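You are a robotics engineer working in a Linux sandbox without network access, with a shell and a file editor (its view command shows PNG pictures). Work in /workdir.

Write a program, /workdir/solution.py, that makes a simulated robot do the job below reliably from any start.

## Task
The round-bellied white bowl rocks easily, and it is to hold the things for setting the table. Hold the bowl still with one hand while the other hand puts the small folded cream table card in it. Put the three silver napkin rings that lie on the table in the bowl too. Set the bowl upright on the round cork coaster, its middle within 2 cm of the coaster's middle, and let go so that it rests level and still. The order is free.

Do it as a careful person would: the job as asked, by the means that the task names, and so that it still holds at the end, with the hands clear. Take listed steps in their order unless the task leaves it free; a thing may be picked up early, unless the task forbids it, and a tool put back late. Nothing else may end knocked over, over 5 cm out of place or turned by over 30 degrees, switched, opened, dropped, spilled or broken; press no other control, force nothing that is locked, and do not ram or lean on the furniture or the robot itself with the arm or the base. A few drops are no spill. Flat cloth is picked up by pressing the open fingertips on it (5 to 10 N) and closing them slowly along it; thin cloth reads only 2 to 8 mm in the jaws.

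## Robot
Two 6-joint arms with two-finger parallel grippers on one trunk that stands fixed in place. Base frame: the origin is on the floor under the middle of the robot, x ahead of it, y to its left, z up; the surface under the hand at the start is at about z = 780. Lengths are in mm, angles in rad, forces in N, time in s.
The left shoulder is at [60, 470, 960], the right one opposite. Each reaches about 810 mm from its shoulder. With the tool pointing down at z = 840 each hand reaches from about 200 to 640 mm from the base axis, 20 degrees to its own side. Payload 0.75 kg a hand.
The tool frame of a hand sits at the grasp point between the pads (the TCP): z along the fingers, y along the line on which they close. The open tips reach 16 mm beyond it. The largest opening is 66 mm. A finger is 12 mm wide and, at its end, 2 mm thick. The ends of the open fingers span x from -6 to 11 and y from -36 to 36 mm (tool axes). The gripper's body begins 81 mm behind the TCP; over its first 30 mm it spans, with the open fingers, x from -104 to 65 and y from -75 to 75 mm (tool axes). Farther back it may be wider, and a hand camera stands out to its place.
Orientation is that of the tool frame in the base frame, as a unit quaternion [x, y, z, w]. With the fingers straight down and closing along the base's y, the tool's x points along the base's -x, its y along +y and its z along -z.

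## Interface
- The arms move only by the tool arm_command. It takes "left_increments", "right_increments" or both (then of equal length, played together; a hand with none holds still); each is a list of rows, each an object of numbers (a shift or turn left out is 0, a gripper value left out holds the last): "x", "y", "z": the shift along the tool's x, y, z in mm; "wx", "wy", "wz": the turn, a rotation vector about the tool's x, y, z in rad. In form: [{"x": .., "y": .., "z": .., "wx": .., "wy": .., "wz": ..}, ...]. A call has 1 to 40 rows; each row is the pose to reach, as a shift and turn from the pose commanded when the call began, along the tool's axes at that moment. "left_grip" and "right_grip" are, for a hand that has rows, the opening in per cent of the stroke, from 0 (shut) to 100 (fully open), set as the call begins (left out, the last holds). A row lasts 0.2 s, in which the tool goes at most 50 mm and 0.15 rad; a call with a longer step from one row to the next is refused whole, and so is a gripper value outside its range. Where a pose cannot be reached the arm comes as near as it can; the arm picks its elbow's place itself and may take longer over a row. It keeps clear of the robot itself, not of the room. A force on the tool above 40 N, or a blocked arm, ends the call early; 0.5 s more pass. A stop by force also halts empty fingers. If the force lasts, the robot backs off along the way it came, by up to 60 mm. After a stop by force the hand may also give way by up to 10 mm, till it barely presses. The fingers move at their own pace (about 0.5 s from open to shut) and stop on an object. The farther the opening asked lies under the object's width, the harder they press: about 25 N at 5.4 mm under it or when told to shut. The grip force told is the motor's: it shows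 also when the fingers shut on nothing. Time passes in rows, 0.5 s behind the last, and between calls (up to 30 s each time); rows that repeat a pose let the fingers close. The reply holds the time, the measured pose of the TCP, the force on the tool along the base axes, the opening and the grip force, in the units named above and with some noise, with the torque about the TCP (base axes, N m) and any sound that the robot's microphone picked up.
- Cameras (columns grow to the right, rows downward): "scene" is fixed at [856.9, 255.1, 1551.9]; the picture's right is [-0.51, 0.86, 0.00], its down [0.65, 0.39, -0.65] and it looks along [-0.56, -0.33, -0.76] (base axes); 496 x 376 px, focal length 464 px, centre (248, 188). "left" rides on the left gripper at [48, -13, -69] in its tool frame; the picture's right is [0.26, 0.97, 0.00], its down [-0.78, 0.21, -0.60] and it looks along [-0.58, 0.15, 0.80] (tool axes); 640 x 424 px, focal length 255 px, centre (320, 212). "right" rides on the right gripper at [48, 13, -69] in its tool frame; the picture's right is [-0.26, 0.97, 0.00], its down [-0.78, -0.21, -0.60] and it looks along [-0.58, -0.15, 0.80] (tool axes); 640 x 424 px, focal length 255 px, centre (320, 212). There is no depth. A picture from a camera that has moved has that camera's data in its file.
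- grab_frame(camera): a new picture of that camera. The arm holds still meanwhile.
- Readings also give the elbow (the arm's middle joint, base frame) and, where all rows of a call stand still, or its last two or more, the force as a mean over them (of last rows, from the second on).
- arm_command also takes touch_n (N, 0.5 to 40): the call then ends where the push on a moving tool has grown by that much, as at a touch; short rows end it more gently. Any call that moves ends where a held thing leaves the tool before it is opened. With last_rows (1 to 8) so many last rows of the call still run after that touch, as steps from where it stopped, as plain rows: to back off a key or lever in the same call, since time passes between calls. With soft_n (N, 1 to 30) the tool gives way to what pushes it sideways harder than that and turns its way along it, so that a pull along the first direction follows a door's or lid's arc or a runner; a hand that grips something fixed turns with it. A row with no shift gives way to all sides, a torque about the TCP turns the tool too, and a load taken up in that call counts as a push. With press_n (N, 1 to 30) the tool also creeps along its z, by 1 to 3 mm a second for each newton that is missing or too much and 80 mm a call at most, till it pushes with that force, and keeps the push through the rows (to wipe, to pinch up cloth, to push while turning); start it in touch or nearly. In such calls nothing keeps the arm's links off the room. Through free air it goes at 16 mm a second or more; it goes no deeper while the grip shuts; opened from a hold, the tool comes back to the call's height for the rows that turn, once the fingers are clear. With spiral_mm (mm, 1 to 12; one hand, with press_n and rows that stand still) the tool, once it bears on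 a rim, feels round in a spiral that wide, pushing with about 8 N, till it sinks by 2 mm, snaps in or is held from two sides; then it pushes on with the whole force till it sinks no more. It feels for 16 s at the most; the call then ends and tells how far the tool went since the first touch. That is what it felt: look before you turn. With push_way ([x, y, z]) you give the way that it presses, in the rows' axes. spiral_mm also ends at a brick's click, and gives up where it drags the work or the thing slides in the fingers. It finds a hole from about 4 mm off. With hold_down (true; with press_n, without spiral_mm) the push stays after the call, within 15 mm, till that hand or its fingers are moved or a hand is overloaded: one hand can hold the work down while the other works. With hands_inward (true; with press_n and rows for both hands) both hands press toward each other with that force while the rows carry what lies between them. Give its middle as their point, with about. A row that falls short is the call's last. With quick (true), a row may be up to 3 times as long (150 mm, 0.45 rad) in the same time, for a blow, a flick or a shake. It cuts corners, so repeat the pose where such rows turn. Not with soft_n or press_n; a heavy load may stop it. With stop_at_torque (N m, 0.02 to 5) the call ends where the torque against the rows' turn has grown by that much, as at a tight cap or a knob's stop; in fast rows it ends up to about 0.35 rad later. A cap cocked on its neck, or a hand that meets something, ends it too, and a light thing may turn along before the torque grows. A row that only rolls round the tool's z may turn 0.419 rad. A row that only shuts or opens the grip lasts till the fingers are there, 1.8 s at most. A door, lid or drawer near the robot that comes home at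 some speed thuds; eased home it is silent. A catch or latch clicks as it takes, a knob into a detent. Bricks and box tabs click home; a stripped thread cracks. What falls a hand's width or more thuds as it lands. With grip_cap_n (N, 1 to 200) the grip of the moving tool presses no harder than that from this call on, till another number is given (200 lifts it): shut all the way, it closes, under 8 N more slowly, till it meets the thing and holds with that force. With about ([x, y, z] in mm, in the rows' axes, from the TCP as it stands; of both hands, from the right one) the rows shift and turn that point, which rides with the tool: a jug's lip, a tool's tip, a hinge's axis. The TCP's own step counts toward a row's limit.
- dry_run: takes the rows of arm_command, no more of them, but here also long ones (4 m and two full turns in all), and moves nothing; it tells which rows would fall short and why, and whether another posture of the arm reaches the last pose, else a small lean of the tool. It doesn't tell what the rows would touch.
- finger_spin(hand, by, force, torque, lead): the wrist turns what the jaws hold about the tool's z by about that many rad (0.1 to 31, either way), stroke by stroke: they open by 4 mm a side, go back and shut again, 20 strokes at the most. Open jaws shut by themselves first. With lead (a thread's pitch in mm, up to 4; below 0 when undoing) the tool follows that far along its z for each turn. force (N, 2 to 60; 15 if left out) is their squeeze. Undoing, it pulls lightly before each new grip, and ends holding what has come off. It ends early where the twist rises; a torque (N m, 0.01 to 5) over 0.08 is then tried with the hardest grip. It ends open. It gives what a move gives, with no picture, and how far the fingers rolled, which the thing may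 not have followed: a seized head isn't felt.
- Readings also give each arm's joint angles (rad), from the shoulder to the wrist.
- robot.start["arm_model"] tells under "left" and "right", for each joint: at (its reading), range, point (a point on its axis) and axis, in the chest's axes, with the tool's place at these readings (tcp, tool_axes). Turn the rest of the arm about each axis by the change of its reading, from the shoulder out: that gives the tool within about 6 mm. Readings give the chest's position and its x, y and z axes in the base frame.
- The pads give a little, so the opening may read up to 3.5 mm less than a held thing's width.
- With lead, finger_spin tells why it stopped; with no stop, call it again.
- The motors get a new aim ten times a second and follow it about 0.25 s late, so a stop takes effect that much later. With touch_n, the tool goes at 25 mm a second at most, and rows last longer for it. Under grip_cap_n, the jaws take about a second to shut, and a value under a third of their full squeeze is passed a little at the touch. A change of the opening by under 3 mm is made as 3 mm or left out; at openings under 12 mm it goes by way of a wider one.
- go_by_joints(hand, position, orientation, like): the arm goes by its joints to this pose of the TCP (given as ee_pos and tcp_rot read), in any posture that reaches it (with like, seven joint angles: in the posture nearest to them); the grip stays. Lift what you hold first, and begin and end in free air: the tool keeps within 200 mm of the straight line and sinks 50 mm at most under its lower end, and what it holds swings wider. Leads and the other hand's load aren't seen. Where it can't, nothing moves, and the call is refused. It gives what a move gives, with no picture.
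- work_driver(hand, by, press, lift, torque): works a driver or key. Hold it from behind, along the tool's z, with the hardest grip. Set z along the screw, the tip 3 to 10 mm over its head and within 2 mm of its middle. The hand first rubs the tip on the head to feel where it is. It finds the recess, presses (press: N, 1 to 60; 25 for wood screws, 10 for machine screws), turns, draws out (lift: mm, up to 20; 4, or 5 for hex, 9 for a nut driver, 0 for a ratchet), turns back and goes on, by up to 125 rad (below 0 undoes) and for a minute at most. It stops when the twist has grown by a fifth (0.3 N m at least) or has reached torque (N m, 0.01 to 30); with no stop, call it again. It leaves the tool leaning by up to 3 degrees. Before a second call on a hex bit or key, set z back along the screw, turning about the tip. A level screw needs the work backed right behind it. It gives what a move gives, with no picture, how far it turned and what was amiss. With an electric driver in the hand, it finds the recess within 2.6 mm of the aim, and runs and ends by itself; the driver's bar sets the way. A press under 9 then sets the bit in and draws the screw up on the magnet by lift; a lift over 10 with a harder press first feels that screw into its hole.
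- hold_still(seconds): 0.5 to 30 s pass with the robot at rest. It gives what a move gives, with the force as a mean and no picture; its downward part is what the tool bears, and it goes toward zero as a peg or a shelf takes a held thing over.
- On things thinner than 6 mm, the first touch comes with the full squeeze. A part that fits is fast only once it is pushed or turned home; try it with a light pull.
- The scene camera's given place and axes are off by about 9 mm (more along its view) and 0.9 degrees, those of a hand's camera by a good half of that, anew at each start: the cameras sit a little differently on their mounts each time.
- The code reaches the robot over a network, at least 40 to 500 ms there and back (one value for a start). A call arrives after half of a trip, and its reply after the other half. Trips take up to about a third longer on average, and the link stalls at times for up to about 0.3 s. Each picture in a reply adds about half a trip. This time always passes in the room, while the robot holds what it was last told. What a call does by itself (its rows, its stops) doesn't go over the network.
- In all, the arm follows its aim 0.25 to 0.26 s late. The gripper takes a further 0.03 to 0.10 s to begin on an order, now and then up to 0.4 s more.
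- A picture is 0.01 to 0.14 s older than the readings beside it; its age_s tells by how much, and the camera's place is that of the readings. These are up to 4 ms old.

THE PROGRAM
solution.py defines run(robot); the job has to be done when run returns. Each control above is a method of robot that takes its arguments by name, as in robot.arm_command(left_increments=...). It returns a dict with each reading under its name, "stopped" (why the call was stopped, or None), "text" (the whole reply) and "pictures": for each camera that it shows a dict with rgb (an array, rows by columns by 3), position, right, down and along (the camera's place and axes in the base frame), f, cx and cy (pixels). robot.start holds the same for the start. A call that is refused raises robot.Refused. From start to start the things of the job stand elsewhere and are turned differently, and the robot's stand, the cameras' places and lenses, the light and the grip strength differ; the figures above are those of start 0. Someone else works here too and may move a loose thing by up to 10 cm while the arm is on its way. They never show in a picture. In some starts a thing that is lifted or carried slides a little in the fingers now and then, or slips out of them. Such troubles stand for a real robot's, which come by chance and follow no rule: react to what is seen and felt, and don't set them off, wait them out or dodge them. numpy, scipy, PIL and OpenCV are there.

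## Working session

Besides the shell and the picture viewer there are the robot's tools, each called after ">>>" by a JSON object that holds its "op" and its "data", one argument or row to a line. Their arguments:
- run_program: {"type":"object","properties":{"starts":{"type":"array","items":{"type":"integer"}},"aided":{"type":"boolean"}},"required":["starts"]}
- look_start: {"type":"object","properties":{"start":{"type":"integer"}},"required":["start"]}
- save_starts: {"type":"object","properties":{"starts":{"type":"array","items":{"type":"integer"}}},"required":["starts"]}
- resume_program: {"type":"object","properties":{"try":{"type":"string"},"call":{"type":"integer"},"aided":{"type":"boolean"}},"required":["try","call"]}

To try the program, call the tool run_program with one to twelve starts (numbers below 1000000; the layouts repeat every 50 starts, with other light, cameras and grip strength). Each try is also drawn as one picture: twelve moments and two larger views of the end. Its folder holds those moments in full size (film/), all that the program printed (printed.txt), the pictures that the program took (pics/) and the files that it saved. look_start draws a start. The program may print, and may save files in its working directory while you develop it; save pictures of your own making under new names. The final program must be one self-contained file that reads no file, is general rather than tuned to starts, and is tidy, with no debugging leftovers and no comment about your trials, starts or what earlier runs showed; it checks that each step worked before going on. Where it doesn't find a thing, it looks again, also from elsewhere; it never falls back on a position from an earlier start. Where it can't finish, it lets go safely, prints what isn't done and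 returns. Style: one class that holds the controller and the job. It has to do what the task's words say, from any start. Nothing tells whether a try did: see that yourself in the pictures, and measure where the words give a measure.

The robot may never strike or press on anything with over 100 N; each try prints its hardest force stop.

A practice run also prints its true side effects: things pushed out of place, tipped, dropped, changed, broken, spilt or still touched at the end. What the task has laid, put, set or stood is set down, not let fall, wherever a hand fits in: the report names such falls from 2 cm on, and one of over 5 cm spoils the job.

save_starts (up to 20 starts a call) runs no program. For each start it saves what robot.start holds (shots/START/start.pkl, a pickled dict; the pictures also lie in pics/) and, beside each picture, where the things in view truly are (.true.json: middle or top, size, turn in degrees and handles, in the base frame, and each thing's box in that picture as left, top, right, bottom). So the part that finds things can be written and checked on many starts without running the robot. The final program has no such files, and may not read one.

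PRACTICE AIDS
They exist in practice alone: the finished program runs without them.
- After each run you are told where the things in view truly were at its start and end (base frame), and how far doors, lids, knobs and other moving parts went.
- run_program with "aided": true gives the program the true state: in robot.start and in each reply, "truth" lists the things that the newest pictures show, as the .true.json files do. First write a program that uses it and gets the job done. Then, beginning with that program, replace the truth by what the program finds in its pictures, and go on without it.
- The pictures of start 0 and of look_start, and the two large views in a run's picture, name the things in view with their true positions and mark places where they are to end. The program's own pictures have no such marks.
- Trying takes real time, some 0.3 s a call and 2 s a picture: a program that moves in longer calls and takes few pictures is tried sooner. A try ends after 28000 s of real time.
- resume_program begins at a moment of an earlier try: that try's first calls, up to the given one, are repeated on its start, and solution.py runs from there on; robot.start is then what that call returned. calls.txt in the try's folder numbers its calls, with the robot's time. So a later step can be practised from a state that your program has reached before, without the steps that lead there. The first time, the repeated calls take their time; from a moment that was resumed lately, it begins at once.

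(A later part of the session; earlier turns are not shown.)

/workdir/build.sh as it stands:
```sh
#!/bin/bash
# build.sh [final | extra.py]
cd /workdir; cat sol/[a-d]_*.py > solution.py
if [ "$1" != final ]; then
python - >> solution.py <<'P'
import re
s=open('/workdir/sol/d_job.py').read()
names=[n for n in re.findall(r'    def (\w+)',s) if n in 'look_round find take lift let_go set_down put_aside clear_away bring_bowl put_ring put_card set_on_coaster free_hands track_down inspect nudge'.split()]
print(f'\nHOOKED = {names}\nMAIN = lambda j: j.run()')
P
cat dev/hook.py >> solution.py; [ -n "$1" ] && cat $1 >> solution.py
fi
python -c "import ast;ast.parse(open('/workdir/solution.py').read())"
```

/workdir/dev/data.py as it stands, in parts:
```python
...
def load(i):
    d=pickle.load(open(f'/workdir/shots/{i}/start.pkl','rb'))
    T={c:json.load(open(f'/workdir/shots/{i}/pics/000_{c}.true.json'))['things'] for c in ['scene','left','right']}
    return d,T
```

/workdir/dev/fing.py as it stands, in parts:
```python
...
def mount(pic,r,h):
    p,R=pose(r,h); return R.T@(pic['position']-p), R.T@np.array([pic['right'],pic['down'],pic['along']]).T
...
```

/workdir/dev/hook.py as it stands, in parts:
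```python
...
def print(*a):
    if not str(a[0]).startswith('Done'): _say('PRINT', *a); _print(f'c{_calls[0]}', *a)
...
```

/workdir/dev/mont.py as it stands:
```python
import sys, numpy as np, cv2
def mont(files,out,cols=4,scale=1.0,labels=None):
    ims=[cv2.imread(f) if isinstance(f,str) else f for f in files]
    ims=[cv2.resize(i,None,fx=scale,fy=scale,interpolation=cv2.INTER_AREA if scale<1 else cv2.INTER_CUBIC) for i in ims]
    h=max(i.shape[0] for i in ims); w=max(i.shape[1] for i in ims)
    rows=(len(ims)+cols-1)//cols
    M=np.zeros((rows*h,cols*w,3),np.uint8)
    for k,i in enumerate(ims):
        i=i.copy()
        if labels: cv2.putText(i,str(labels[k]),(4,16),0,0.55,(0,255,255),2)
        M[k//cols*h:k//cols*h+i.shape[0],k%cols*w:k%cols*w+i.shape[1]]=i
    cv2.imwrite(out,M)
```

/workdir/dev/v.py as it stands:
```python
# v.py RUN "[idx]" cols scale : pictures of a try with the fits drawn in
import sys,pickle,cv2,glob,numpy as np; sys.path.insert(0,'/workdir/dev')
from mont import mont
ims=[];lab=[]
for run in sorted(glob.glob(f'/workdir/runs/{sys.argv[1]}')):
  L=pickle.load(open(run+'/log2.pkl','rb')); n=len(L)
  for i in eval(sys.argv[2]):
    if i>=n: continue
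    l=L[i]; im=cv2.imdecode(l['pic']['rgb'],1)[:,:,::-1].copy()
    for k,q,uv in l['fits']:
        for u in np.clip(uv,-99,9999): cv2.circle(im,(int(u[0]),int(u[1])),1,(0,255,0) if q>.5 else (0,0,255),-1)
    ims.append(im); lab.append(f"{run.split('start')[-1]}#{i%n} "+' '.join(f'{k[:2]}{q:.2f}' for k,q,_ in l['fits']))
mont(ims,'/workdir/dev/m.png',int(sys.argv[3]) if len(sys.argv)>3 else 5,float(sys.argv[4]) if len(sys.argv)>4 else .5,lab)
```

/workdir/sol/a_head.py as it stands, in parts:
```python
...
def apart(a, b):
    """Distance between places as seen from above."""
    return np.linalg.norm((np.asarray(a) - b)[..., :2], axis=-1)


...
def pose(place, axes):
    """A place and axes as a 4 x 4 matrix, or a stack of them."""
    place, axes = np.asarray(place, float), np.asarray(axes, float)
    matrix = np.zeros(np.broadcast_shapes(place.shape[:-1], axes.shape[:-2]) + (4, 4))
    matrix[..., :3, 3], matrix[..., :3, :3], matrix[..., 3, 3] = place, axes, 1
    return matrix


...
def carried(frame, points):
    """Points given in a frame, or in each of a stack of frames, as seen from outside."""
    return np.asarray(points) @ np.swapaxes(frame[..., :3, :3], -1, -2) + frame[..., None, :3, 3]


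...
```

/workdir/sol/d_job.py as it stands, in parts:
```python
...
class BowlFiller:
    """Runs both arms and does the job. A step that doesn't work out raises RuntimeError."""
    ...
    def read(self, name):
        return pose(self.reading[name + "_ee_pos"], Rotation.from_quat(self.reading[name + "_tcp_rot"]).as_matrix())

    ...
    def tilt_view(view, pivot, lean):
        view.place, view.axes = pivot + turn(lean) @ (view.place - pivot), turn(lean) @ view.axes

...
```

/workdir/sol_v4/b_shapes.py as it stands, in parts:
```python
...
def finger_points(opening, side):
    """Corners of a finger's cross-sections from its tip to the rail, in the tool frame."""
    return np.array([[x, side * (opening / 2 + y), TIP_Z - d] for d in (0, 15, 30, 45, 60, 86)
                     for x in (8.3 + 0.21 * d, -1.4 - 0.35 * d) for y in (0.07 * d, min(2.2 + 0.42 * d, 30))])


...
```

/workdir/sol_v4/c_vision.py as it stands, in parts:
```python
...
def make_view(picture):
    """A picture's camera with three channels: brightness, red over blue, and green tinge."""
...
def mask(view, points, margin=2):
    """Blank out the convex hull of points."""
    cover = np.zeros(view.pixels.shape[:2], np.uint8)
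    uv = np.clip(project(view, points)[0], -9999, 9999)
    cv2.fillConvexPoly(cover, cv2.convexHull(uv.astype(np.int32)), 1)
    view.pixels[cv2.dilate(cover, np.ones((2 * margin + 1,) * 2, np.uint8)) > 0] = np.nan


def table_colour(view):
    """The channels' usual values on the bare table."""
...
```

>>> {"op": "resume_program", "data": {
  "try": "043_start129",
  "call": 136,
  "aided": true
}}

```text
start 129: the program ran to its end; ended at 363 s after 59 calls; force stops 0; side effects: none; picture: runs/046_start129/film.png
truly, at the start (base frame, mm): cereal bowl middle [512.0, -164.0, 814.0], turned -40.0 degrees; table card middle [330.0, -54.0, 808.0], turned 76.0 degrees; bowl top [512.0, -164.0, 788.0], turned -40.0 degrees; napkin ring middle [432.0, 2.0, 794.0], turned -170.0 degrees; napkin ring middle [351.0, 144.0, 794.0], turned 14.0 degrees; napkin ring middle [448.0, 237.0, 794.0], turned -101.0 degrees; coaster top [384.0, -424.0, 786.0], turned -19.0 degrees; coaster middle [384.0, -424.0, 783.0], turned -19.0 degrees; dark carved bookend middle [739.0, 74.0, 878.0], turned -180.0 degrees
truly, at the end (base frame, mm): cereal bowl middle [384.0, -427.0, 820.0], turned -24.0 degrees; table card middle [373.0, -431.0, 845.0], turned 105.0 degrees; bowl top [384.0, -427.0, 794.0], turned -24.0 degrees; napkin ring middle [373.0, -423.0, 808.0], turned 155.0 degrees; napkin ring middle [397.0, -403.0, 822.0], turned -68.0 degrees; napkin ring middle [410.0, -450.0, 825.0], turned -114.0 degrees; coaster top [384.0, -424.0, 786.0], turned -19.0 degrees; coaster middle [384.0, -424.0, 783.0], turned -19.0 degrees; shed antler middle [591.0, 662.0, 861.0], turned 84.0 degrees; medium white pumpkin middle [645.0, 365.0, 833.0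], turned -172.0 degrees
```

```bash
cd /workdir; ./build.sh; python dev/mock.py "range(40)" | grep -c "cL"
```

```text
40
```

>>> {"op": "run_program", "data": {
  "starts": [127,133,134,135,136,137,138,139,150,151],
  "aided": true
}}

```text
start 127: the program ran to its end; ended at 232 s after 150 calls; force stops 0; side effects: none; picture: runs/047_start127/film.png
truly, at the start (base frame, mm): cereal bowl middle [358.0, -75.0, 814.0], turned -81.0 degrees; table card middle [418.0, 93.0, 808.0], turned -87.0 degrees; bowl top [358.0, -75.0, 788.0], turned -81.0 degrees; napkin ring middle [617.0, 156.0, 794.0], turned 12.0 degrees; napkin ring middle [502.0, 303.0, 794.0], turned 74.0 degrees; napkin ring middle [448.0, 199.0, 794.0], turned -114.0 degrees; coaster top [508.0, -245.0, 786.0], turned -148.0 degrees; coaster middle [508.0, -245.0, 783.0], turned -148.0 degrees
truly, at the end (base frame, mm): cereal bowl middle [512.0, -244.0, 820.0], turned -142.0 degrees; table card middle [500.0, -245.0, 845.0], turned -92.0 degrees; bowl top [512.0, -244.0, 794.0], turned -142.0 degrees; napkin ring middle [541.0, -224.0, 829.0], turned -131.0 degrees; napkin ring middle [500.0, -241.0, 808.0], turned 94.0 degrees; napkin ring middle [533.0, -273.0, 826.0], turned 155.0 degrees; coaster top [508.0, -245.0, 786.0], turned -148.0 degrees; coaster middle [508.0, -245.0, 783.0], turned -148.0 degrees
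truly, parts that move: lighter gas slider slides from 0 (shut) to 12 (open) mm: 0 at the start, 0 to 0 on the way, 0 at the end

start 133: the program ran to its end; ended at 303 s after 173 calls; force stops 0; side effects: none; picture: runs/047_start133/film.png
truly, at the start (base frame, mm): cereal bowl middle [543.0, -222.0, 814.0], turned -22.0 degrees; table card middle [324.0, 7.0, 808.0], turned 115.0 degrees; bowl top [543.0, -222.0, 788.0], turned -22.0 degrees; napkin ring middle [473.0, -32.0, 794.0], turned 19.0 degrees; napkin ring middle [405.0, 191.0, 794.0], turned 177.0 degrees; napkin ring middle [498.0, 164.0, 794.0], turned 12.0 degrees; coaster top [383.0, -444.0, 786.0], turned 16.0 degrees; coaster middle [383.0, -444.0, 783.0], turned 16.0 degrees; thin coverless book middle [793.0, -189.0, 865.0], turned 0.0 degrees
truly, at the end (base frame, mm): cereal bowl middle [388.0, -440.0, 820.0], turned 9.0 degrees; table card middle [375.0, -441.0, 845.0], turned 90.0 degrees; napkin ring middle [376.0, -439.0, 808.0], turned -22.0 degrees; napkin ring middle [414.0, -418.0, 829.0], turned 130.0 degrees; napkin ring middle [410.0, -467.0, 827.0], turned 9.0 degrees; coaster top [383.0, -444.0, 786.0], turned 16.0 degrees; coaster middle [383.0, -444.0, 783.0], turned 16.0 degrees

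start 134: the program ran to its end; ended at 305 s after 194 calls; force stops 0; side effects: none; picture: runs/047_start134/film.png
truly, at the start (base frame, mm): cereal bowl middle [407.0, -143.0, 814.0], turned 67.0 degrees; table card middle [321.0, 45.0, 808.0], turned 83.0 degrees; bowl top [407.0, -143.0, 788.0], turned 67.0 degrees; napkin ring middle [535.0, 52.0, 794.0], turned 110.0 degrees; napkin ring middle [387.0, 195.0, 794.0], turned -34.0 degrees; napkin ring middle [613.0, 262.0, 794.0], turned -155.0 degrees; coaster top [465.0, -385.0, 786.0], turned -10.0 degrees; coaster middle [465.0, -385.0, 783.0], turned -10.0 degrees
truly, at the end (base frame, mm): cereal bowl middle [465.0, -385.0, 820.0], turned 34.0 degrees; table card middle [456.0, -382.0, 848.0], turned 106.0 degrees; bowl top [465.0, -385.0, 794.0], turned 34.0 degrees; napkin ring middle [475.0, -360.0, 821.0], turned 38.0 degrees; napkin ring middle [453.0, -384.0, 808.0], turned -36.0 degrees; napkin ring middle [493.0, -405.0, 826.0], turned 160.0 degrees; coaster top [464.0, -384.0, 786.0], turned -10.0 degrees; coaster middle [464.0, -384.0, 783.0], turned -10.0 degrees

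start 135: the program ran to its end; ended at 227 s after 150 calls; force stops 0; side effects: none; picture: runs/047_start135/film.png
truly, at the start (base frame, mm): cereal bowl middle [449.0, -177.0, 814.0], turned -26.0 degrees; table card middle [364.0, 35.0, 808.0], turned -28.0 degrees; bowl top [449.0, -177.0, 788.0], turned -26.0 degrees; napkin ring middle [548.0, 42.0, 794.0], turned 173.0 degrees; napkin ring middle [286.0, 132.0, 794.0], turned 9.0 degrees; napkin ring middle [445.0, 133.0, 794.0], turned 123.0 degrees; coaster top [493.0, -416.0, 786.0], turned -37.0 degrees; coaster middle [493.0, -416.0, 783.0], turned -37.0 degrees
truly, at the end (base frame, mm): cereal bowl middle [495.0, -420.0, 820.0], turned -58.0 degrees; table card middle [483.0, -422.0, 845.0], turned -87.0 degrees; bowl top [495.0, -420.0, 794.0], turned -58.0 degrees; napkin ring middle [523.0, -397.0, 829.0], turned 110.0 degrees; napkin ring middle [517.0, -448.0, 827.0], turned 118.0 degrees; napkin ring middle [484.0, -417.0, 808.0], turned 169.0 degrees; coaster top [493.0, -416.0, 786.0], turned -37.0 degrees; coaster middle [493.0, -416.0, 783.0], turned -37.0 degrees
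truly, parts that move: lighter gas slider slides from 0 (shut) to 12 (open) mm: 0 at the start, 0 to 0 on the way, 0 at the end; lighter trigger slides from 0 (shut) to 9 (open) mm: -0 at the start, -0 to -0 on the way, -0 at the end

start 136: the program ran to its end; ended at 229 s after 158 calls; force stops 0; side effects: none; picture: runs/047_start136/film.png
truly, at the start (base frame, mm): cereal bowl middle [443.0, -244.0, 814.0], turned 28.0 degrees; table card middle [286.0, 5.0, 808.0], turned -37.0 degrees; bowl top [443.0, -244.0, 788.0], turned 28.0 degrees; napkin ring middle [446.0, 115.0, 794.0], turned 42.0 degrees; napkin ring middle [383.0, 209.0, 794.0], turned -107.0 degrees; napkin ring middle [519.0, 90.0, 794.0], turned 81.0 degrees; coaster top [456.0, -482.0, 786.0], turned -87.0 degrees; coaster middle [456.0, -482.0, 783.0], turned -87.0 degrees; thin coverless book middle [743.0, -189.0, 865.0], turned 0.0 degrees; glue-stained coverless book middle [741.0, -160.0, 860.0], turned 0.0 degrees; tall coverless book middle [743.0, -128.0, 864.0], turned 0.0 degrees; brown carved bookend middle [746.0, -323.0, 878.0], turned 0.0 degrees; dark carved bookend middle [739.0, 74.0, 878.0], turned -180.0 degrees; short pale coverless book middle [743.0, -99.0, 854.0], turned 0.0 degrees
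truly, at the end (base frame, mm): cereal bowl middle [459.0, -484.0, 820.0], turned -7.0 degrees; table card middle [447.0, -479.0, 845.0], turned -104.0 degrees; bowl top [459.0, -484.0, 794.0], turned -7.0 degrees; napkin ring middle [478.0, -513.0, 825.0], turned 22.0 degrees; napkin ring middle [451.0, -476.0, 808.0], turned -105.0 degrees; napkin ring middle [480.0, -464.0, 822.0], turned -23.0 degrees; coaster top [456.0, -482.0, 786.0], turned -88.0 degrees; coaster middle [456.0, -482.0, 783.0], turned -88.0 degrees; medium white pumpkin middle [645.0, 365.0, 833.0], turned -172.0 degrees

start 137: the program ran to its end; ended at 413 s after 240 calls; force stops 0; side effects: none; picture: runs/047_start137/film.png
truly, at the start (base frame, mm): cereal bowl middle [465.0, -95.0, 814.0], turned 132.0 degrees; table card middle [256.0, 14.0, 808.0], turned -95.0 degrees; bowl top [465.0, -95.0, 788.0], turned 132.0 degrees; napkin ring middle [550.0, 133.0, 794.0], turned 177.0 degrees; napkin ring middle [364.0, 54.0, 794.0], turned 30.0 degrees; napkin ring middle [452.0, 168.0, 794.0], turned -69.0 degrees; coaster top [524.0, -342.0, 786.0], turned -25.0 degrees
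truly, at the end (base frame, mm): cereal bowl middle [523.0, -344.0, 820.0], turned 93.0 degrees; table card middle [513.0, -339.0, 844.0], turned -116.0 degrees; bowl top [523.0, -344.0, 794.0], turned 93.0 degrees; napkin ring middle [556.0, -332.0, 830.0], turned 77.0 degrees; napkin ring middle [535.0, -376.0, 827.0], turned 49.0 degrees; coaster top [524.0, -342.0, 786.0], turned -25.0 degrees; coaster middle [524.0, -342.0, 783.0], turned -25.0 degrees; medium white pumpkin middle [645.0, 415.0, 833.0], turned -172.0 degrees; shed antler middle [591.0, 712.0, 861.0], turned 84.0 degrees
truly, parts that move: lighter gas slider slides from 0 (shut) to 12 (open) mm: 0 at the start, 0 to 0 on the way, 0 at the end
c139 Mishap: the card slipped out of the left hand.
c172 Mishap: no hand can get at the card.
c240 Not done: a card was lost from sight.

start 138: the program ran to its end; ended at 736 s after 410 calls; force stops 0; side effects: bowl is still touched; picture: runs/047_start138/film.png
truly, at the start (base frame, mm): cereal bowl middle [327.0, -96.0, 814.0], turned -49.0 degrees; table card middle [325.0, 138.0, 808.0], turned 79.0 degrees; bowl top [327.0, -96.0, 788.0], turned -49.0 degrees; napkin ring middle [522.0, 11.0, 794.0], turned -27.0 degrees; napkin ring middle [274.0, 229.0, 794.0], turned 16.0 degrees; napkin ring middle [556.0, 139.0, 794.0], turned -171.0 degrees; coaster top [268.0, -283.0, 786.0], turned 95.0 degrees; coaster middle [268.0, -283.0, 783.0], turned 95.0 degrees; thin coverless book middle [743.0, -89.0, 865.0], turned 0.0 degrees; glue-stained coverless book middle [741.0, -60.0, 860.0], turned 0.0 degrees
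truly, at the end (base frame, mm): cereal bowl middle [240.0, -316.0, 821.0], turned -108.0 degrees; table card middle [234.0, -312.0, 846.0], turned 84.0 degrees; bowl top [240.0, -316.0, 795.0], turned -108.0 degrees; napkin ring middle [260.0, -345.0, 828.0], turned 9.0 degrees; napkin ring middle [270.0, -297.0, 827.0], turned 97.0 degrees; coaster top [267.0, -282.0, 786.0], turned 94.0 degrees; coaster middle [267.0, -282.0, 783.0], turned 94.0 degrees; medium white pumpkin middle [645.0, 465.0, 833.0], turned -172.0 degrees; green candle lighter middle [675.0, -627.0, 790.0], turned 0.0 degrees
truly, parts that move: lighter gas slider slides from 0 (shut) to 12 (open) mm: 0 at the start, 0 to 0 on the way, 0 at the end
c134 Mishap: the bowl is not where it was.
c148 Mishap: the coaster is not where it was.
c199 Mishap: the coaster is nowhere to be seen.
c241 Mishap: the coaster is nowhere to be seen.
c283 Mishap: the coaster is nowhere to be seen.
c325 Mishap: the coaster is nowhere to be seen.
c367 Mishap: the coaster is nowhere to be seen.
c409 Mishap: the coaster is nowhere to be seen.
c410 Not done: the bowl was not seen on the middle of the coaster.

start 139: the program ran to its end; ended at 488 s after 278 calls; force stops 0; side effects: none; picture: runs/047_start139/film.png
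truly, at the start (base frame, mm): cereal bowl middle [396.0, -104.0, 814.0], turned 88.0 degrees; table card middle [302.0, 85.0, 808.0], turned -83.0 degrees; bowl top [396.0, -104.0, 788.0], turned 88.0 degrees; napkin ring middle [441.0, 29.0, 794.0], turned -68.0 degrees; napkin ring middle [325.0, 263.0, 794.0], turned -34.0 degrees; napkin ring middle [542.0, 34.0, 794.0], turned 100.0 degrees; coaster top [502.0, -431.0, 786.0], turned -2.0 degrees; coaster middle [502.0, -431.0, 783.0], turned -2.0 degrees
truly, at the end (base frame, mm): cereal bowl middle [503.0, -425.0, 820.0], turned 50.0 degrees; table card middle [490.0, -425.0, 845.0], turned -88.0 degrees; bowl top [503.0, -425.0, 794.0], turned 50.0 degrees; napkin ring middle [526.0, -451.0, 825.0], turned 32.0 degrees; napkin ring middle [492.0, -420.0, 808.0], turned -2.0 degrees; napkin ring middle [520.0, -403.0, 821.0], turned -26.0 degrees; coaster top [502.0, -430.0, 786.0], turned -2.0 degrees; coaster middle [502.0, -430.0, 783.0], turned -2.0 degrees; medium white pumpkin middle [695.0, 415.0, 833.0], turned -172.0 degrees
c121 Mishap: the card is not where it was.
c151 Mishap: the card slipped out of the left hand.
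c180 Mishap: the card slipped out of the left hand.
c209 Mishap: the card slipped out of the left hand.

start 150: the program ran to its end; ended at 312 s after 191 calls; force stops 0; side effects: none; picture: runs/047_start150/film.png
truly, at the start (base frame, mm): cereal bowl middle [498.0, -91.0, 814.0], turned 91.0 degrees; table card middle [304.0, 31.0, 808.0], turned 145.0 degrees; bowl top [498.0, -91.0, 788.0], turned 91.0 degrees; napkin ring middle [541.0, 108.0, 794.0], turned -109.0 degrees; napkin ring middle [277.0, 144.0, 794.0], turned 110.0 degrees; napkin ring middle [441.0, 264.0, 794.0], turned -17.0 degrees; coaster top [451.0, -318.0, 786.0], turned -117.0 degrees; coaster middle [451.0, -318.0, 783.0], turned -117.0 degrees; medium white pumpkin middle [645.0, 365.0, 833.0], turned -172.0 degrees; tall coverless book middle [743.0, -128.0, 864.0], turned 0.0 degrees; glue-stained coverless book middle [741.0, -160.0, 860.0], turned 0.0 degrees; thin coverless book middle [743.0, -189.0, 865.0], turned 0.0 degrees; short pale coverless book middle [743.0, -99.0, 854.0], turned 0.0 degrees
truly, at the end (base frame, mm): cereal bowl middle [456.0, -317.0, 820.0], turned 113.0 degrees; table card middle [444.0, -321.0, 845.0], turned 114.0 degrees; bowl top [456.0, -317.0, 794.0], turned 113.0 degrees; napkin ring middle [462.0, -289.0, 822.0], turned 163.0 degrees; napkin ring middle [487.0, -332.0, 825.0], turned 116.0 degrees; napkin ring middle [444.0, -314.0, 808.0], turned 32.0 degrees; coaster top [451.0, -318.0, 786.0], turned -117.0 degrees; coaster middle [451.0, -318.0, 783.0], turned -117.0 degrees
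c123 Mishap: the card slipped out of the left hand.

start 151: the program ran to its end; ended at 222 s after 151 calls; force stops 0; side effects: none; picture: runs/047_start151/film.png
truly, at the start (base frame, mm): cereal bowl middle [518.0, -103.0, 814.0], turned -125.0 degrees; table card middle [351.0, 98.0, 808.0], turned -166.0 degrees; bowl top [518.0, -103.0, 788.0], turned -125.0 degrees; napkin ring middle [451.0, 77.0, 794.0], turned 135.0 degrees; napkin ring middle [455.0, 279.0, 794.0], turned -114.0 degrees; napkin ring middle [459.0, 208.0, 794.0], turned -85.0 degrees; coaster top [530.0, -354.0, 786.0], turned 175.0 degrees; coaster middle [530.0, -354.0, 783.0], turned 175.0 degrees; medium white pumpkin middle [695.0, 415.0, 833.0], turned -172.0 degrees
truly, at the end (base frame, mm): cereal bowl middle [530.0, -355.0, 820.0], turned -154.0 degrees; table card middle [519.0, -350.0, 845.0], turned -119.0 degrees; bowl top [530.0, -355.0, 794.0], turned -154.0 degrees; napkin ring middle [566.0, -354.0, 828.0], turned 125.0 degrees; napkin ring middle [530.0, -390.0, 827.0], turned -156.0 degrees; napkin ring middle [521.0, -347.0, 808.0], turned -63.0 degrees; coaster top [530.0, -354.0, 786.0], turned 175.0 degrees; coaster middle [530.0, -354.0, 783.0], turned 175.0 degrees
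truly, parts that move: lighter gas slider slides from 0 (shut) to 12 (open) mm: 0 at the start, 0 to 0 on the way, 0 at the end; lighter trigger slides from 0 (shut) to 9 (open) mm: -0 at the start, -0 to -0 on the way, -0 at the end
```

```bash
cd /workdir; awk '/set_on_coaster/{f=1} f' runs/047_start138/trace.txt | cut -c1-175 | head -78
```

```text
 206.2 c115 set_on_coaster
 206.2 c116       cmd l 13 [290. 422. 999.] o 65.9 F [12. -4.  5.]
 210.2 c116 lift right
 210.2 c117       cmd r 6 [377. -89. 860.] o 9.8 F [ -2.  -1. -14.]
 212.2 c118       cmd r 11 [ 262. -293.  888.] o 9.8 F [14.  9. -7.]
 215.3 c119     seek #40 coaster 35 q0.85 s0.42 [ 271. -284.  776.] d [ 6. -6. -4.] tilt [ 0. -1.] 0.1s
 215.3 c120       cmd r 2 [ 267. -314.  884.] o 9.8 F [14.  7. -9.]
 217.3 c121     seek #41 coaster 15 q0.94 s0.35 [ 276. -283.  782.] d [4. 2. 2.] tilt [ 0. -0.] 0.0s
 217.3 c121 set_down right
 217.3 c122       cmd r 3 [ 264. -350.  887.] o 9.8 F [12.  5. -9.]
 219.3 c123       cmd r 4 [ 266. -350.  867.] o 9.8 F [ 2. -1.  5.]
 220.9 c124       cmd r 5 [ 266. -350.  848.] o 9.8 F [ 2. -2. 11.]
 222.8 c125       cmd r 2 [ 265. -350.  847.] o 9.8 F [5. 1. 9.]
 224.1 c126   TRUE before bowl bowl [ 266. -279.  820.] tilt 0 card[  1.  -9. 845.]t89 ring[ 26.  25. 828.]t30 ring[  0. -12. 808.]t0 ring[-23.  26. 826.]t28
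 224.1 c126 let_go right
 224.1 c127       cmd r 5 [ 263. -351.  845.] o 27.8 F [ 4. -1.  6.]
 226.6 c128       cmd r 8 [ 255. -374.  933.] o 27.8 F [ -1.   2. -11.]
 229.1 c129   TRUE after bowl [ 266. -279.  820.] tilt 0 card[  1.  -9. 845.]t89 ring[ 25.  25. 829.]t30 ring[  0. -12. 808.]t0 ring[-23.  26. 826.]t28
 229.1 c129 inspect
 229.1 c130       cmd r 8 [ 168. -224.  932.] o 65.9 F [  1. -13.  -3.]
 232.1 c131     seek #44 bowl 40 q0.94 s0.88 [ 250. -318.  780.] d [-25. -35.  -6.] tilt [ 5. -0.] 0.1s
 232.1 c131      coaster_under [ 243. -315.  780.] [ 252. -304.  786.]
 232.1 c131 set_on_coaster
 232.1 c131 take bowl[ 252. -304.]
 232.1 c132       cmd r 8 [ 233. -401.  947.] o 35.8 F [-11.   1.  -7.]
 235.2 c133       cmd r 3 [ 239. -393.  919.] o 35.8 F [ 1. -2.  9.]
 236.7 c134     seek #45 bowl 35 q0.03 s0.43 [ 265. -297.  806.] d [13.  7. 20.] tilt [-1.  1.] 0.1s
 236.7 c134 PRINT Mishap: the bowl is not where it was.
 236.7 c134 free_hands
 236.7 c135       cmd r 5 [ 238. -393.  919.] o 35.8 F [-0. -2.  8.]
 239.2 c136       cmd r 8 [ 232. -417. 1006.] o 35.8 F [  1.   3. -10.]
 241.7 c136 track_down bowl[ 252. -304.]
 241.7 c136 find bowl[ 252. -304.]
 241.7 c136 look_round bowl[ 252. -304.]
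 241.7 c137       cmd r 10 [ 218. -333.  989.] o 65.9 F [-9. -8. -6.]
 244.5 c138     seek #46 bowl 135 q0.96 s0.83 [ 261. -261.  800.] d [ 9. 43. 14.] tilt [-5.  2.] 0.6s
 244.5 c138 set_on_coaster
 244.5 c138 take bowl[ 255. -278.]
 244.5 c139       cmd r 10 [ 239. -374.  957.] o 35.8 F [12.  3.  4.]
 248.6 c140       cmd r 3 [ 242. -366.  927.] o 35.8 F [ 2. -1.  9.]
 250.0 c141     seek #47 bowl 35 q1.00 s0.53 [ 276. -272.  794.] d [22.  6.  8.] tilt [-2.  2.] 0.1s
 250.0 c142       cmd r 5 [ 259. -353.  882.] o 35.8 F [ 3. -1.  8.]
 252.5 c143     seek #48 bowl 15 q0.97 s0.50 [ 275. -280.  785.] d [ 4. -4. -1.] tilt [ 1. -0.] 0.0s
 252.5 c144       cmd r 5 [ 265. -348.  848.] o 35.8 F [ 2. -1.  9.]
 255.0 c145       cmd r 5 [ 265. -347.  847.] o 9.8 F [ 2. -2.  7.]
 257.1 c145 lift right
 257.1 c146       cmd r 5 [ 259. -348.  882.] o 9.8 F [  0.   1. -17.]
 258.9 c147       cmd r 5 [ 243. -331.  885.] o 9.8 F [  8.   2. -12.]
 260.8 c148     seek #49 coaster 35 q0.19 s0.33 [ 272. -329.  784.] d [ 29. -14.   4.] tilt [-0. -0.] 0.1s
 260.8 c148 PRINT Mishap: the coaster is not where it was.
 260.8 c148 free_hands
 260.8 c148 set_down right
 260.8 c149       cmd r 5 [ 234. -382.  888.] o 9.8 F [15.  3. -8.]
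 263.2 c150       cmd r 4 [ 235. -382.  866.] o 9.8 F [1. 2. 6.]
 264.9 c151       cmd r 5 [ 236. -384.  848.] o 9.9 F [ 3. -4. 14.]
 266.7 c152       cmd r 2 [ 235. -384.  846.] o 10.2 F [ 4. -7. 13.]
 268.1 c153   TRUE before bowl bowl [ 238. -314.  823.] tilt 6 card[ -1.  -6. 849.]t94 ring[ 24.  26. 828.]t24 ring[ -1. -12. 812.]t6 ring[-24.  26. 829.]t26
 268.1 c153 let_go right
 268.1 c154       cmd r 5 [ 230. -383.  843.] o 28.2 F [ 1. -1.  4.]
 270.6 c155       cmd r 8 [ 220. -405.  931.] o 28.2 F [  2.   3. -11.]
 273.1 c156   TRUE after bowl [ 240. -318.  821.] tilt 2 card[ -3.  -8. 846.]t92 ring[ 25.  24. 828.]t28 ring[ -1. -12. 810.]t2 ring[-24.  26. 827.]t25
 273.1 c156 track_down bowl[ 243. -315.]
 273.1 c156 find bowl[ 243. -315.]
 273.1 c156 look_round bowl[ 243. -315.]
 273.1 c157       cmd r 10 [ 211. -343. 1000.] o 65.9 F [-6. -5. -8.]
 276.5 c158     seek #52 bowl 135 q0.97 s0.92 [ 220. -316.  783.] d [-23.  -1.  -3.] tilt [ 0. -4.] 0.7s
 276.5 c158     seek #52 coaster 45 q0.00 s1.00 [ 243. -315.  780.] d [0. 0. 0.] tilt [0. 0.] 0.1s
 276.5 c158 track_down coaster[ 243. -315.]
 276.5 c158 find coaster[ 243. -315.]
 276.5 c158 look_round coaster[ 243. -315.]
 276.5 c159       cmd r 2 [ 210. -342.  993.] o 65.9 F [-8. -3. -8.]
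 279.1 c160     seek #53 coaster 135 q0.08 s1.00 [ 264. -402.  781.] d [ 21. -87.   1.] tilt [-0. -0.] 0.3s
 279.1 c160 look_round coaster[ 243. -315.]
 279.1 c161       cmd r 13 [ 254. -353.  994.] o 65.9 F [-11.  -3.  -5.]
 283.4 c162     seek #54 coaster 135 q0.07 s1.00 [ 232. -200.  788.] d [-11. 115.   8.] tilt [-0. -0.] 0.5s
 283.4 c163       cmd r 17 [ 288. -422. 1003.] o 65.9 F [-7.  0. -4.]
 288.6 c164 look_round coaster[ 243. -315.]
 288.6 c165       cmd r 6 [ 256. -297.  994.] o 65.9 F [-10.  -8.  -5.]
```

```bash
cd /workdir; grep -n "" runs/047_start137/trace.txt | sed -n '/c13[3-9] /,/c17[3-9] /p' | grep -v "cmd\|find" | cut -d: -f2- | cut -c1-140 | head -44; grep -B6 "c139 PRINT" runs/047_start137/trace.txt | cut -c1-150
```

```text
 200.4 c135     seek #39 bowl 40 q0.81 s0.39 [374. -24. 767.] d [ 13.  -5. -13.] tilt [-5. -2.] 0.1s
 202.3 c137     seek #40 bowl 15 q1.03 s0.50 [377. -38. 782.] d [-3. -2.  2.] tilt [-0. -2.] 0.0s
 207.8 c139 PRINT Mishap: the card slipped out of the left hand.
 207.8 c139 free_hands
 211.9 c142   TRUE before bowl bowl [365. -23. 814.] tilt 0 card[ -2. -11. 839.]t88 ring[-21.  29. 823.]t21 ring[ 28.  21. 821.]t24 ring[ -4
 211.9 c142 let_go right
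 216.1 c145   TRUE after bowl [365. -23. 814.] tilt 0 card[ -2. -11. 839.]t88 ring[-21.  29. 823.]t21 ring[ 28.  21. 821.]t24 ring[ -4. -11.
 216.1 c145 track_down bowl[382. -39.]
 216.1 c145 look_round bowl[382. -39.]
 221.7 c148     seek #43 bowl 135 q1.00 s0.88 [362. -14. 783.] d [-20.  25.   3.] tilt [-1.  0.] 1.0s
 221.7 c148     seek card 45 none
 221.7 c148 track_down card[350. -51.]
 221.7 c148 look_round bowl[362. -17.]
 223.9 c150     seek #44 bowl 135 q0.99 s0.93 [362. -15. 780.] d [-0.  2.  0.] tilt [-1. -0.] 1.3s
 223.9 c150     seek card 45 none
 223.9 c150      shows_card False
 223.9 c150 look_round card[350. -51.]
 231.8 c153     seek #45 card 135 q0.48 s1.00 [406. -95. 782.] d [ 56. -44.   2.] tilt [-2.  3.] 1.5s
 231.8 c153     seek #45 cardL 135 q0.35 s1.00 [ 408. -102.  784.] d [ 58. -52.   4.] tilt [-1.  1.] 2.2s
 231.8 c153 look_round card[350. -51.]
 238.9 c155     seek #46 card 135 q0.36 s0.95 [402. -81. 787.] d [ 52. -31.   7.] tilt [ 3. -0.] 0.9s
 238.9 c155     seek #46 cardL 135 q0.34 s0.74 [ 449. -103.  784.] d [ 99. -53.   4.] tilt [0. 1.] 1.4s
 244.8 c157 look_round card[350. -51.]
 250.1 c160     seek #48 card 135 q0.02 s1.00 [ 709. -106.  782.] d [ 28. -54.   2.] tilt [-0.  0.] 0.1s
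 250.1 c160     seek #48 cardL 135 q0.08 s1.00 [696.  -8. 784.] d [15. 44.  4.] tilt [0. 0.] 0.1s
 250.1 c160 look_round card[350. -51.]
 251.7 c162     seek #49 card 135 q0.11 s1.00 [690. -59. 786.] d [29. 61.  6.] tilt [-1. -0.] 0.8s
 251.7 c162     seek #49 cardL 135 q0.00 s1.00 [ 661. -120.  780.] d [0. 0. 0.] tilt [0. 0.] 1.2s
 251.7 c162 look_round card[350. -51.]
 261.6 c166     seek #50 card 135 q0.00 s1.00 [689.  20. 780.] d [0. 0. 0.] tilt [0. 0.] 0.1s
 261.6 c166     seek #50 cardL 135 q0.00 s1.00 [689.  20. 780.] d [0. 0. 0.] tilt [0. 0.] 0.1s
 261.6 c166 look_round card[350. -51.]
 264.8 c168     seek #51 card 135 q0.38 s1.00 [381. -97. 779.] d [ 61. -13.  -1.] tilt [ 0. -2.] 1.0s
 264.8 c168     seek #51 cardL 135 q0.44 s1.00 [392. -97. 792.] d [ 72. -13.  12.] tilt [-3.  1.] 1.4s
 264.8 c168 look_round card[350. -51.]
 269.2 c170     seek #52 card 135 q0.23 s0.73 [228.   2. 787.] d [-92. -82.   7.] tilt [-0.  0.] 0.4s
 269.2 c170     seek #52 cardL 135 q0.23 s0.60 [250.  -6. 784.] d [-70. -90.   4.] tilt [ 0. -0.] 0.8s
 269.2 c170 look_round card[350. -51.]
 272.6 c172     seek #53 card 135 q0.56 s0.82 [ 372. -125.  775.] d [-128.  -41.   -5.] tilt [-1.  2.] 0.8s
 272.6 c172     seek #53 cardL 135 q0.50 s0.69 [ 370. -122.  777.] d [-130.  -38.   -3.] tilt [-1.  1.] 1.5s
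 272.6 c172 nudge card[ 363. -129.]
 272.6 c172 PRINT Mishap: no hand can get at the card.
 272.6 c172 free_hands
 272.6 c172 track_down card[ 363. -129.]
 196.8 c134       cmd l 15 [472. 134. 928.] o 22.6 F [-23.   9.   0.]
 200.4 c135     seek #39 bowl 40 q0.81 s0.39 [374. -24. 767.] d [ 13.  -5. -13.] tilt [-5. -2.] 0.1s
 200.4 c136       cmd l 5 [474.  92. 920.] o 22.6 F [-27.  13.  -0.]
 202.3 c137     seek #40 bowl 15 q1.03 s0.50 [377. -38. 782.] d [-3. -2.  2.] tilt [-0. -2.] 0.0s
 202.3 c138       cmd l 14 [375. -11. 891.] o 22.6 F [-20.  17.   2.]
 205.9 c139       cmd l 4 [376. -23. 868.] o 13.8 F [-2.  2.  0.] stopped in row 4 (left hand): the held thing left the tool; the commanded pose is no
 207.8 c139 PRINT Mishap: the card slipped out of the left hand.
```

```bash
cd /workdir; python dev/v.py 047_start138 "[44,46,49,52]" 4 0.6; cp dev/m.png dev/m1.png;  python dev/v.py 047_start137 "[44,45,53]" 3 0.7; python - <<'P'
import cv2
a,b=cv2.imread('/workdir/dev/m1.png'),cv2.imread('/workdir/dev/m.png'); w=max(a.shape[1],b.shape[1])
cv2.imwrite('/workdir/dev/m.png',cv2.vconcat([cv2.copyMakeBorder(x,0,0,0,w-x.shape[1],0) for x in(a,b)]))
P
tail -12 runs/047_start138/trace.txt | cut -c1-150
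```

```text
 722.4 c404       cmd l 6 [462. 271. 994.] o 65.9 F [-18.   7.  -7.]
 725.5 c405     seek #158 coaster 135 q0.00 s1.00 [500. 252. 780.] d [0. 0. 0.] tilt [0. 0.] 0.8s
 725.5 c405 look_round coaster[ 243. -315.]
 725.5 c406       cmd l 8 [283. 426. 990.] o 65.9 F [13. -3.  2.]
 729.3 c407     seek #159 coaster 135 q0.01 s0.88 [313. 424. 780.] d [-7.  4. -0.] tilt [0. 0.] 0.6s
 729.3 c407 look_round coaster[ 243. -315.]
 729.3 c408       cmd l 7 [457. 424. 991.] o 65.9 F [-17.   2.  -6.]
 732.6 c409     seek #160 coaster 135 q0.08 s1.00 [552. 454. 783.] d [52. 34.  3.] tilt [-0.  0.] 0.5s
 732.6 c409 PRINT Mishap: the coaster is nowhere to be seen.
 732.6 c409 free_hands
 732.6 c410       cmd l 6 [ 293.  424. 1000.] o 65.9 F [14. -1.  2.]
 735.7 c410 PRINT Not done: the bowl was not seen on the middle of the coaster.
```

View /workdir/dev/m.png

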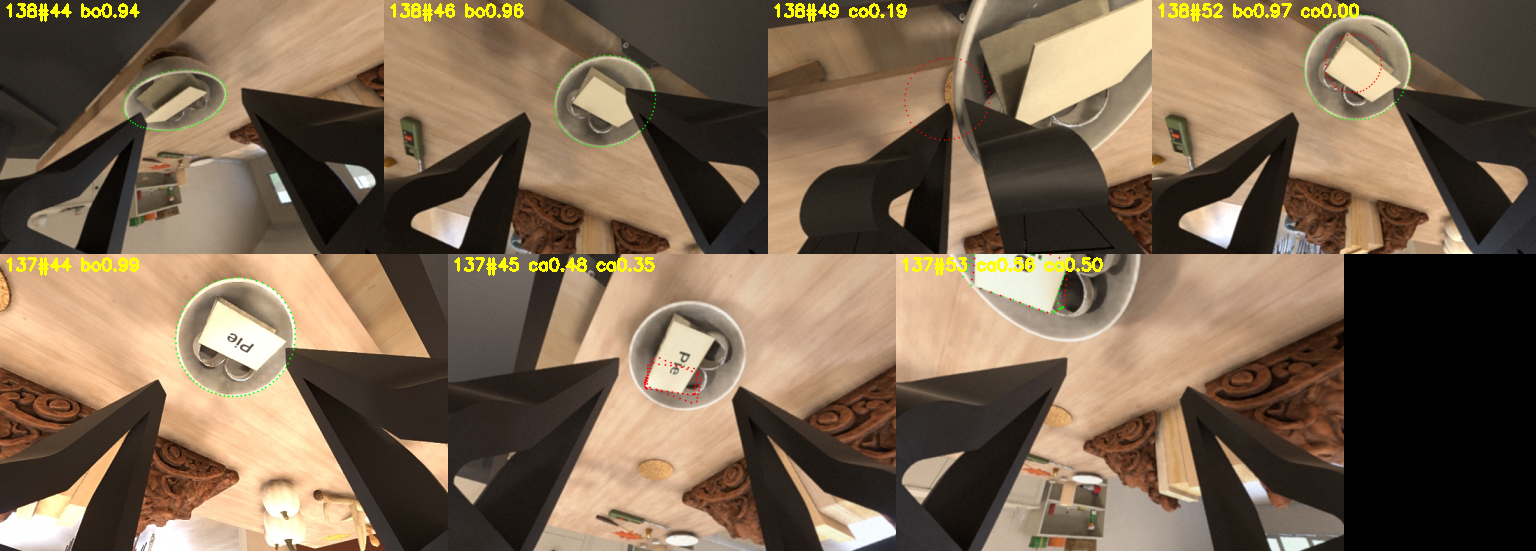

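```bash
cd /workdir; cat > dev/t34.py <<'P'
# bowl views with/without card: features
import sys,pickle,glob,re,numpy as np,cv2
src=''.join(open(f'/workdir/sol/{n}.py').read() for n in 'a_head b_shapes c_vision d_job'.split()); exec(src)
out=[]
for d in sorted(glob.glob('/workdir/runs/0[234][2-9]_*')):
    try: L=pickle.load(open(d+'/log2.pkl','rb'))
    except Exception: continue
    for i,l in enumerate(L):
        if l['cam']=='scene' or not l.get('truth') or 'hands' not in l: continue
        F=[f for f in l['fits'] if f[0]=='bowl' and f[1]>.8 and len(f[2])]
        h=l['hands'][l['cam']]
        if not F or h.load is not None: continue
        uv=F[0][2]; ins=((uv>0)&(uv<[640,424])).all(1).mean()
        T=l['truth']; b=[t for t in T if t['name']=='cereal bowl']
        if ins<.95 or not b: continue
        c=[t for t in T if t['name']=='table card' and apart(t['centre'],b[0]['centre'])<60]
        p={**l['pic'],'rgb':cv2.imdecode(l['pic']['rgb'],1)}; v=make_view(p); r=l['r']; n=l['cam']
        tool=pose(r[n+'_ee_pos'],Rotation.from_quat(r[n+'_tcp_rot']).as_matrix())
        v.place=v.place+v.axes@h.mount[0]; v.axes=v.axes@h.mount[1]
        for s in(-1,1): mask(v,carried(tool,finger_points(r[n+'_opening'],s)))
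        BowlFiller.tilt_view(v,tool[:3,3],h.lean); v.table=table_colour(v)
        m=uv.mean(0); cov=np.zeros((424,640),np.uint8); cv2.fillConvexPoly(cov,cv2.convexHull((m+.9*(uv-m)).astype(np.int32)),1)
        px=v.pixels[cov>0]; px=px[np.isfinite(px[:,0])]
        if len(px)<.6*cov.sum(): continue
        x0,y0=np.maximum(uv.min(0).astype(int)-5,0); x1,y1=uv.max(0).astype(int)+5
        out.append(dict(run=d.split('/')[-1],i=i,cam=n,card=bool(c),px=px[::3],table=v.table,im=cv2.resize(p['rgb'][y0:y1,x0:x1],(110,110))))
pickle.dump(out,open('/tmp/bowlviews.pkl','wb')); print(len(out),sum(o['card'] for o in out))
P
python dev/t34.py; cat > dev/t35.py <<'P'
import pickle,numpy as np,cv2
O=pickle.load(open('/tmp/bowlviews.pkl','rb'))
for o in O:
    b,w,g,u=o['px'].T; t=o['table']; cream=(g-t.green+.2*(w-t.warm))>.012
    o['cream']=cream.mean(); o['clip']=(u<.5).mean(); o['either']=(cream|(u<.5)).mean()
for k in('cream','clip','either'):
    print(k,'card',np.round(sorted(o[k] for o in O if o['card'])[:8],2),'none',np.round(sorted(o[k] for o in O if not o['card'])[-10:],2))
S=sorted([o for o in O if o['card']],key=lambda o:o['cream'])[:10]+sorted([o for o in O if not o['card']],key=lambda o:-o['either'])[:10]
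for o in S: o['im']=o['im'][:,:,::-1].copy(); cv2.putText(o['im'],f"{o['cream']:.2f} {o['clip']:.2f}",(2,12),0,.4,(0,0,255),1); cv2.putText(o['im'],o['run'][9:]+o['cam'][0],(2,106),0,.4,(255,0,0),1)
cv2.imwrite('/workdir/dev/m.png',np.vstack([np.hstack([o['im'] for o in S[k:k+10]]) for k in(0,10)]))
P
python dev/t35.py
```

```text
329 124
cream card [0.14 0.15 0.18 0.18 0.19 0.2  0.21 0.22] none [0.07 0.07 0.07 0.08 0.09 0.1  0.1  0.11 0.16 0.18]
clip card [0. 0. 0. 0. 0. 0. 0. 0.] none [0.96 0.96 0.96 1.   1.   1.   1.   1.   1.   1.  ]
either card [0.18 0.21 0.22 0.25 0.27 0.29 0.33 0.36] none [0.96 0.96 0.96 1.   1.   1.   1.   1.   1.   1.  ]
```

View /workdir/dev/m.png

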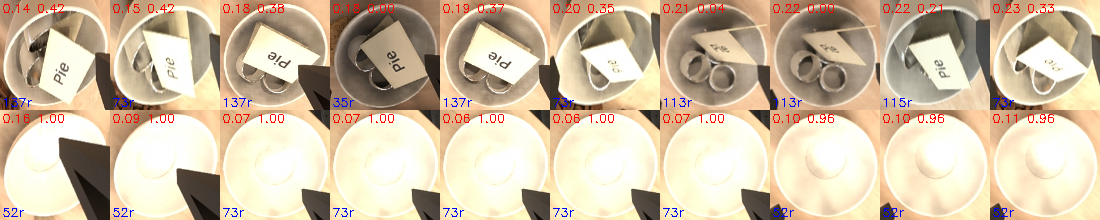

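```bash
cd /workdir; sed -i "s/card=bool(c),/card=bool(c),rings=sum(t['name']=='napkin ring' and apart(t['centre'],b[0]['centre'])<60 for t in T),/" dev/t34.py; python dev/t34.py; cat > dev/t35.py <<'P'
import pickle,numpy as np,cv2
O=[o for o in pickle.load(open('/tmp/bowlviews.pkl','rb')) if o['card'] or o['rings']>=2]
for o in O:
    b,w,g,u=o['px'].T; t=o['table']; cream=(g-t.green+.2*(w-t.warm))>.012
    o['cream']=cream.mean(); o['clip']=(u<.5).mean(); o['either']=(cream|(u<.5)).mean()
    o['mix']=(cream|((u<.5)&((u<.5).mean()<.5))).mean()
for k in('cream','either','mix'):
    print(k,'card',np.round(sorted(o[k] for o in O if o['card'])[:8],2),'none',np.round(sorted(o[k] for o in O if not o['card'])[-10:],2))
print(sum(not o['card'] for o in O), sorted({o['run'][9:] for o in O if not o['card']}))
S=sorted([o for o in O if not o['card']],key=lambda o:-o['either'])[:10]
for o in S: o['im']=o['im'][:,:,::-1].copy(); cv2.putText(o['im'],f"{o['cream']:.2f} {o['clip']:.2f}",(2,12),0,.4,(0,0,255),1); cv2.putText(o['im'],o['run'][9:]+o['cam'][0],(2,106),0,.4,(255,0,0),1)
cv2.imwrite('/workdir/dev/m.png',np.hstack([o['im'] for o in S]))
P
python dev/t35.py
```

```text
329 124
cream card [0.14 0.15 0.18 0.18 0.19 0.2  0.21 0.22] none [0.02 0.02 0.03 0.03 0.03 0.03 0.04 0.04 0.04 0.04]
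either card [0.18 0.21 0.22 0.25 0.27 0.29 0.33 0.36] none [0.11 0.11 0.12 0.13 0.13 0.14 0.16 0.18 0.21 0.27]
mix card [0.18 0.21 0.22 0.25 0.27 0.29 0.33 0.36] none [0.11 0.11 0.12 0.13 0.13 0.14 0.16 0.18 0.21 0.27]
92 ['113', '116', '117', '119', '122', '124', '127', '129', '132', '134', '139', '150', '151', '31', '51', '52', '54', '63', '73', '81', '82']
```

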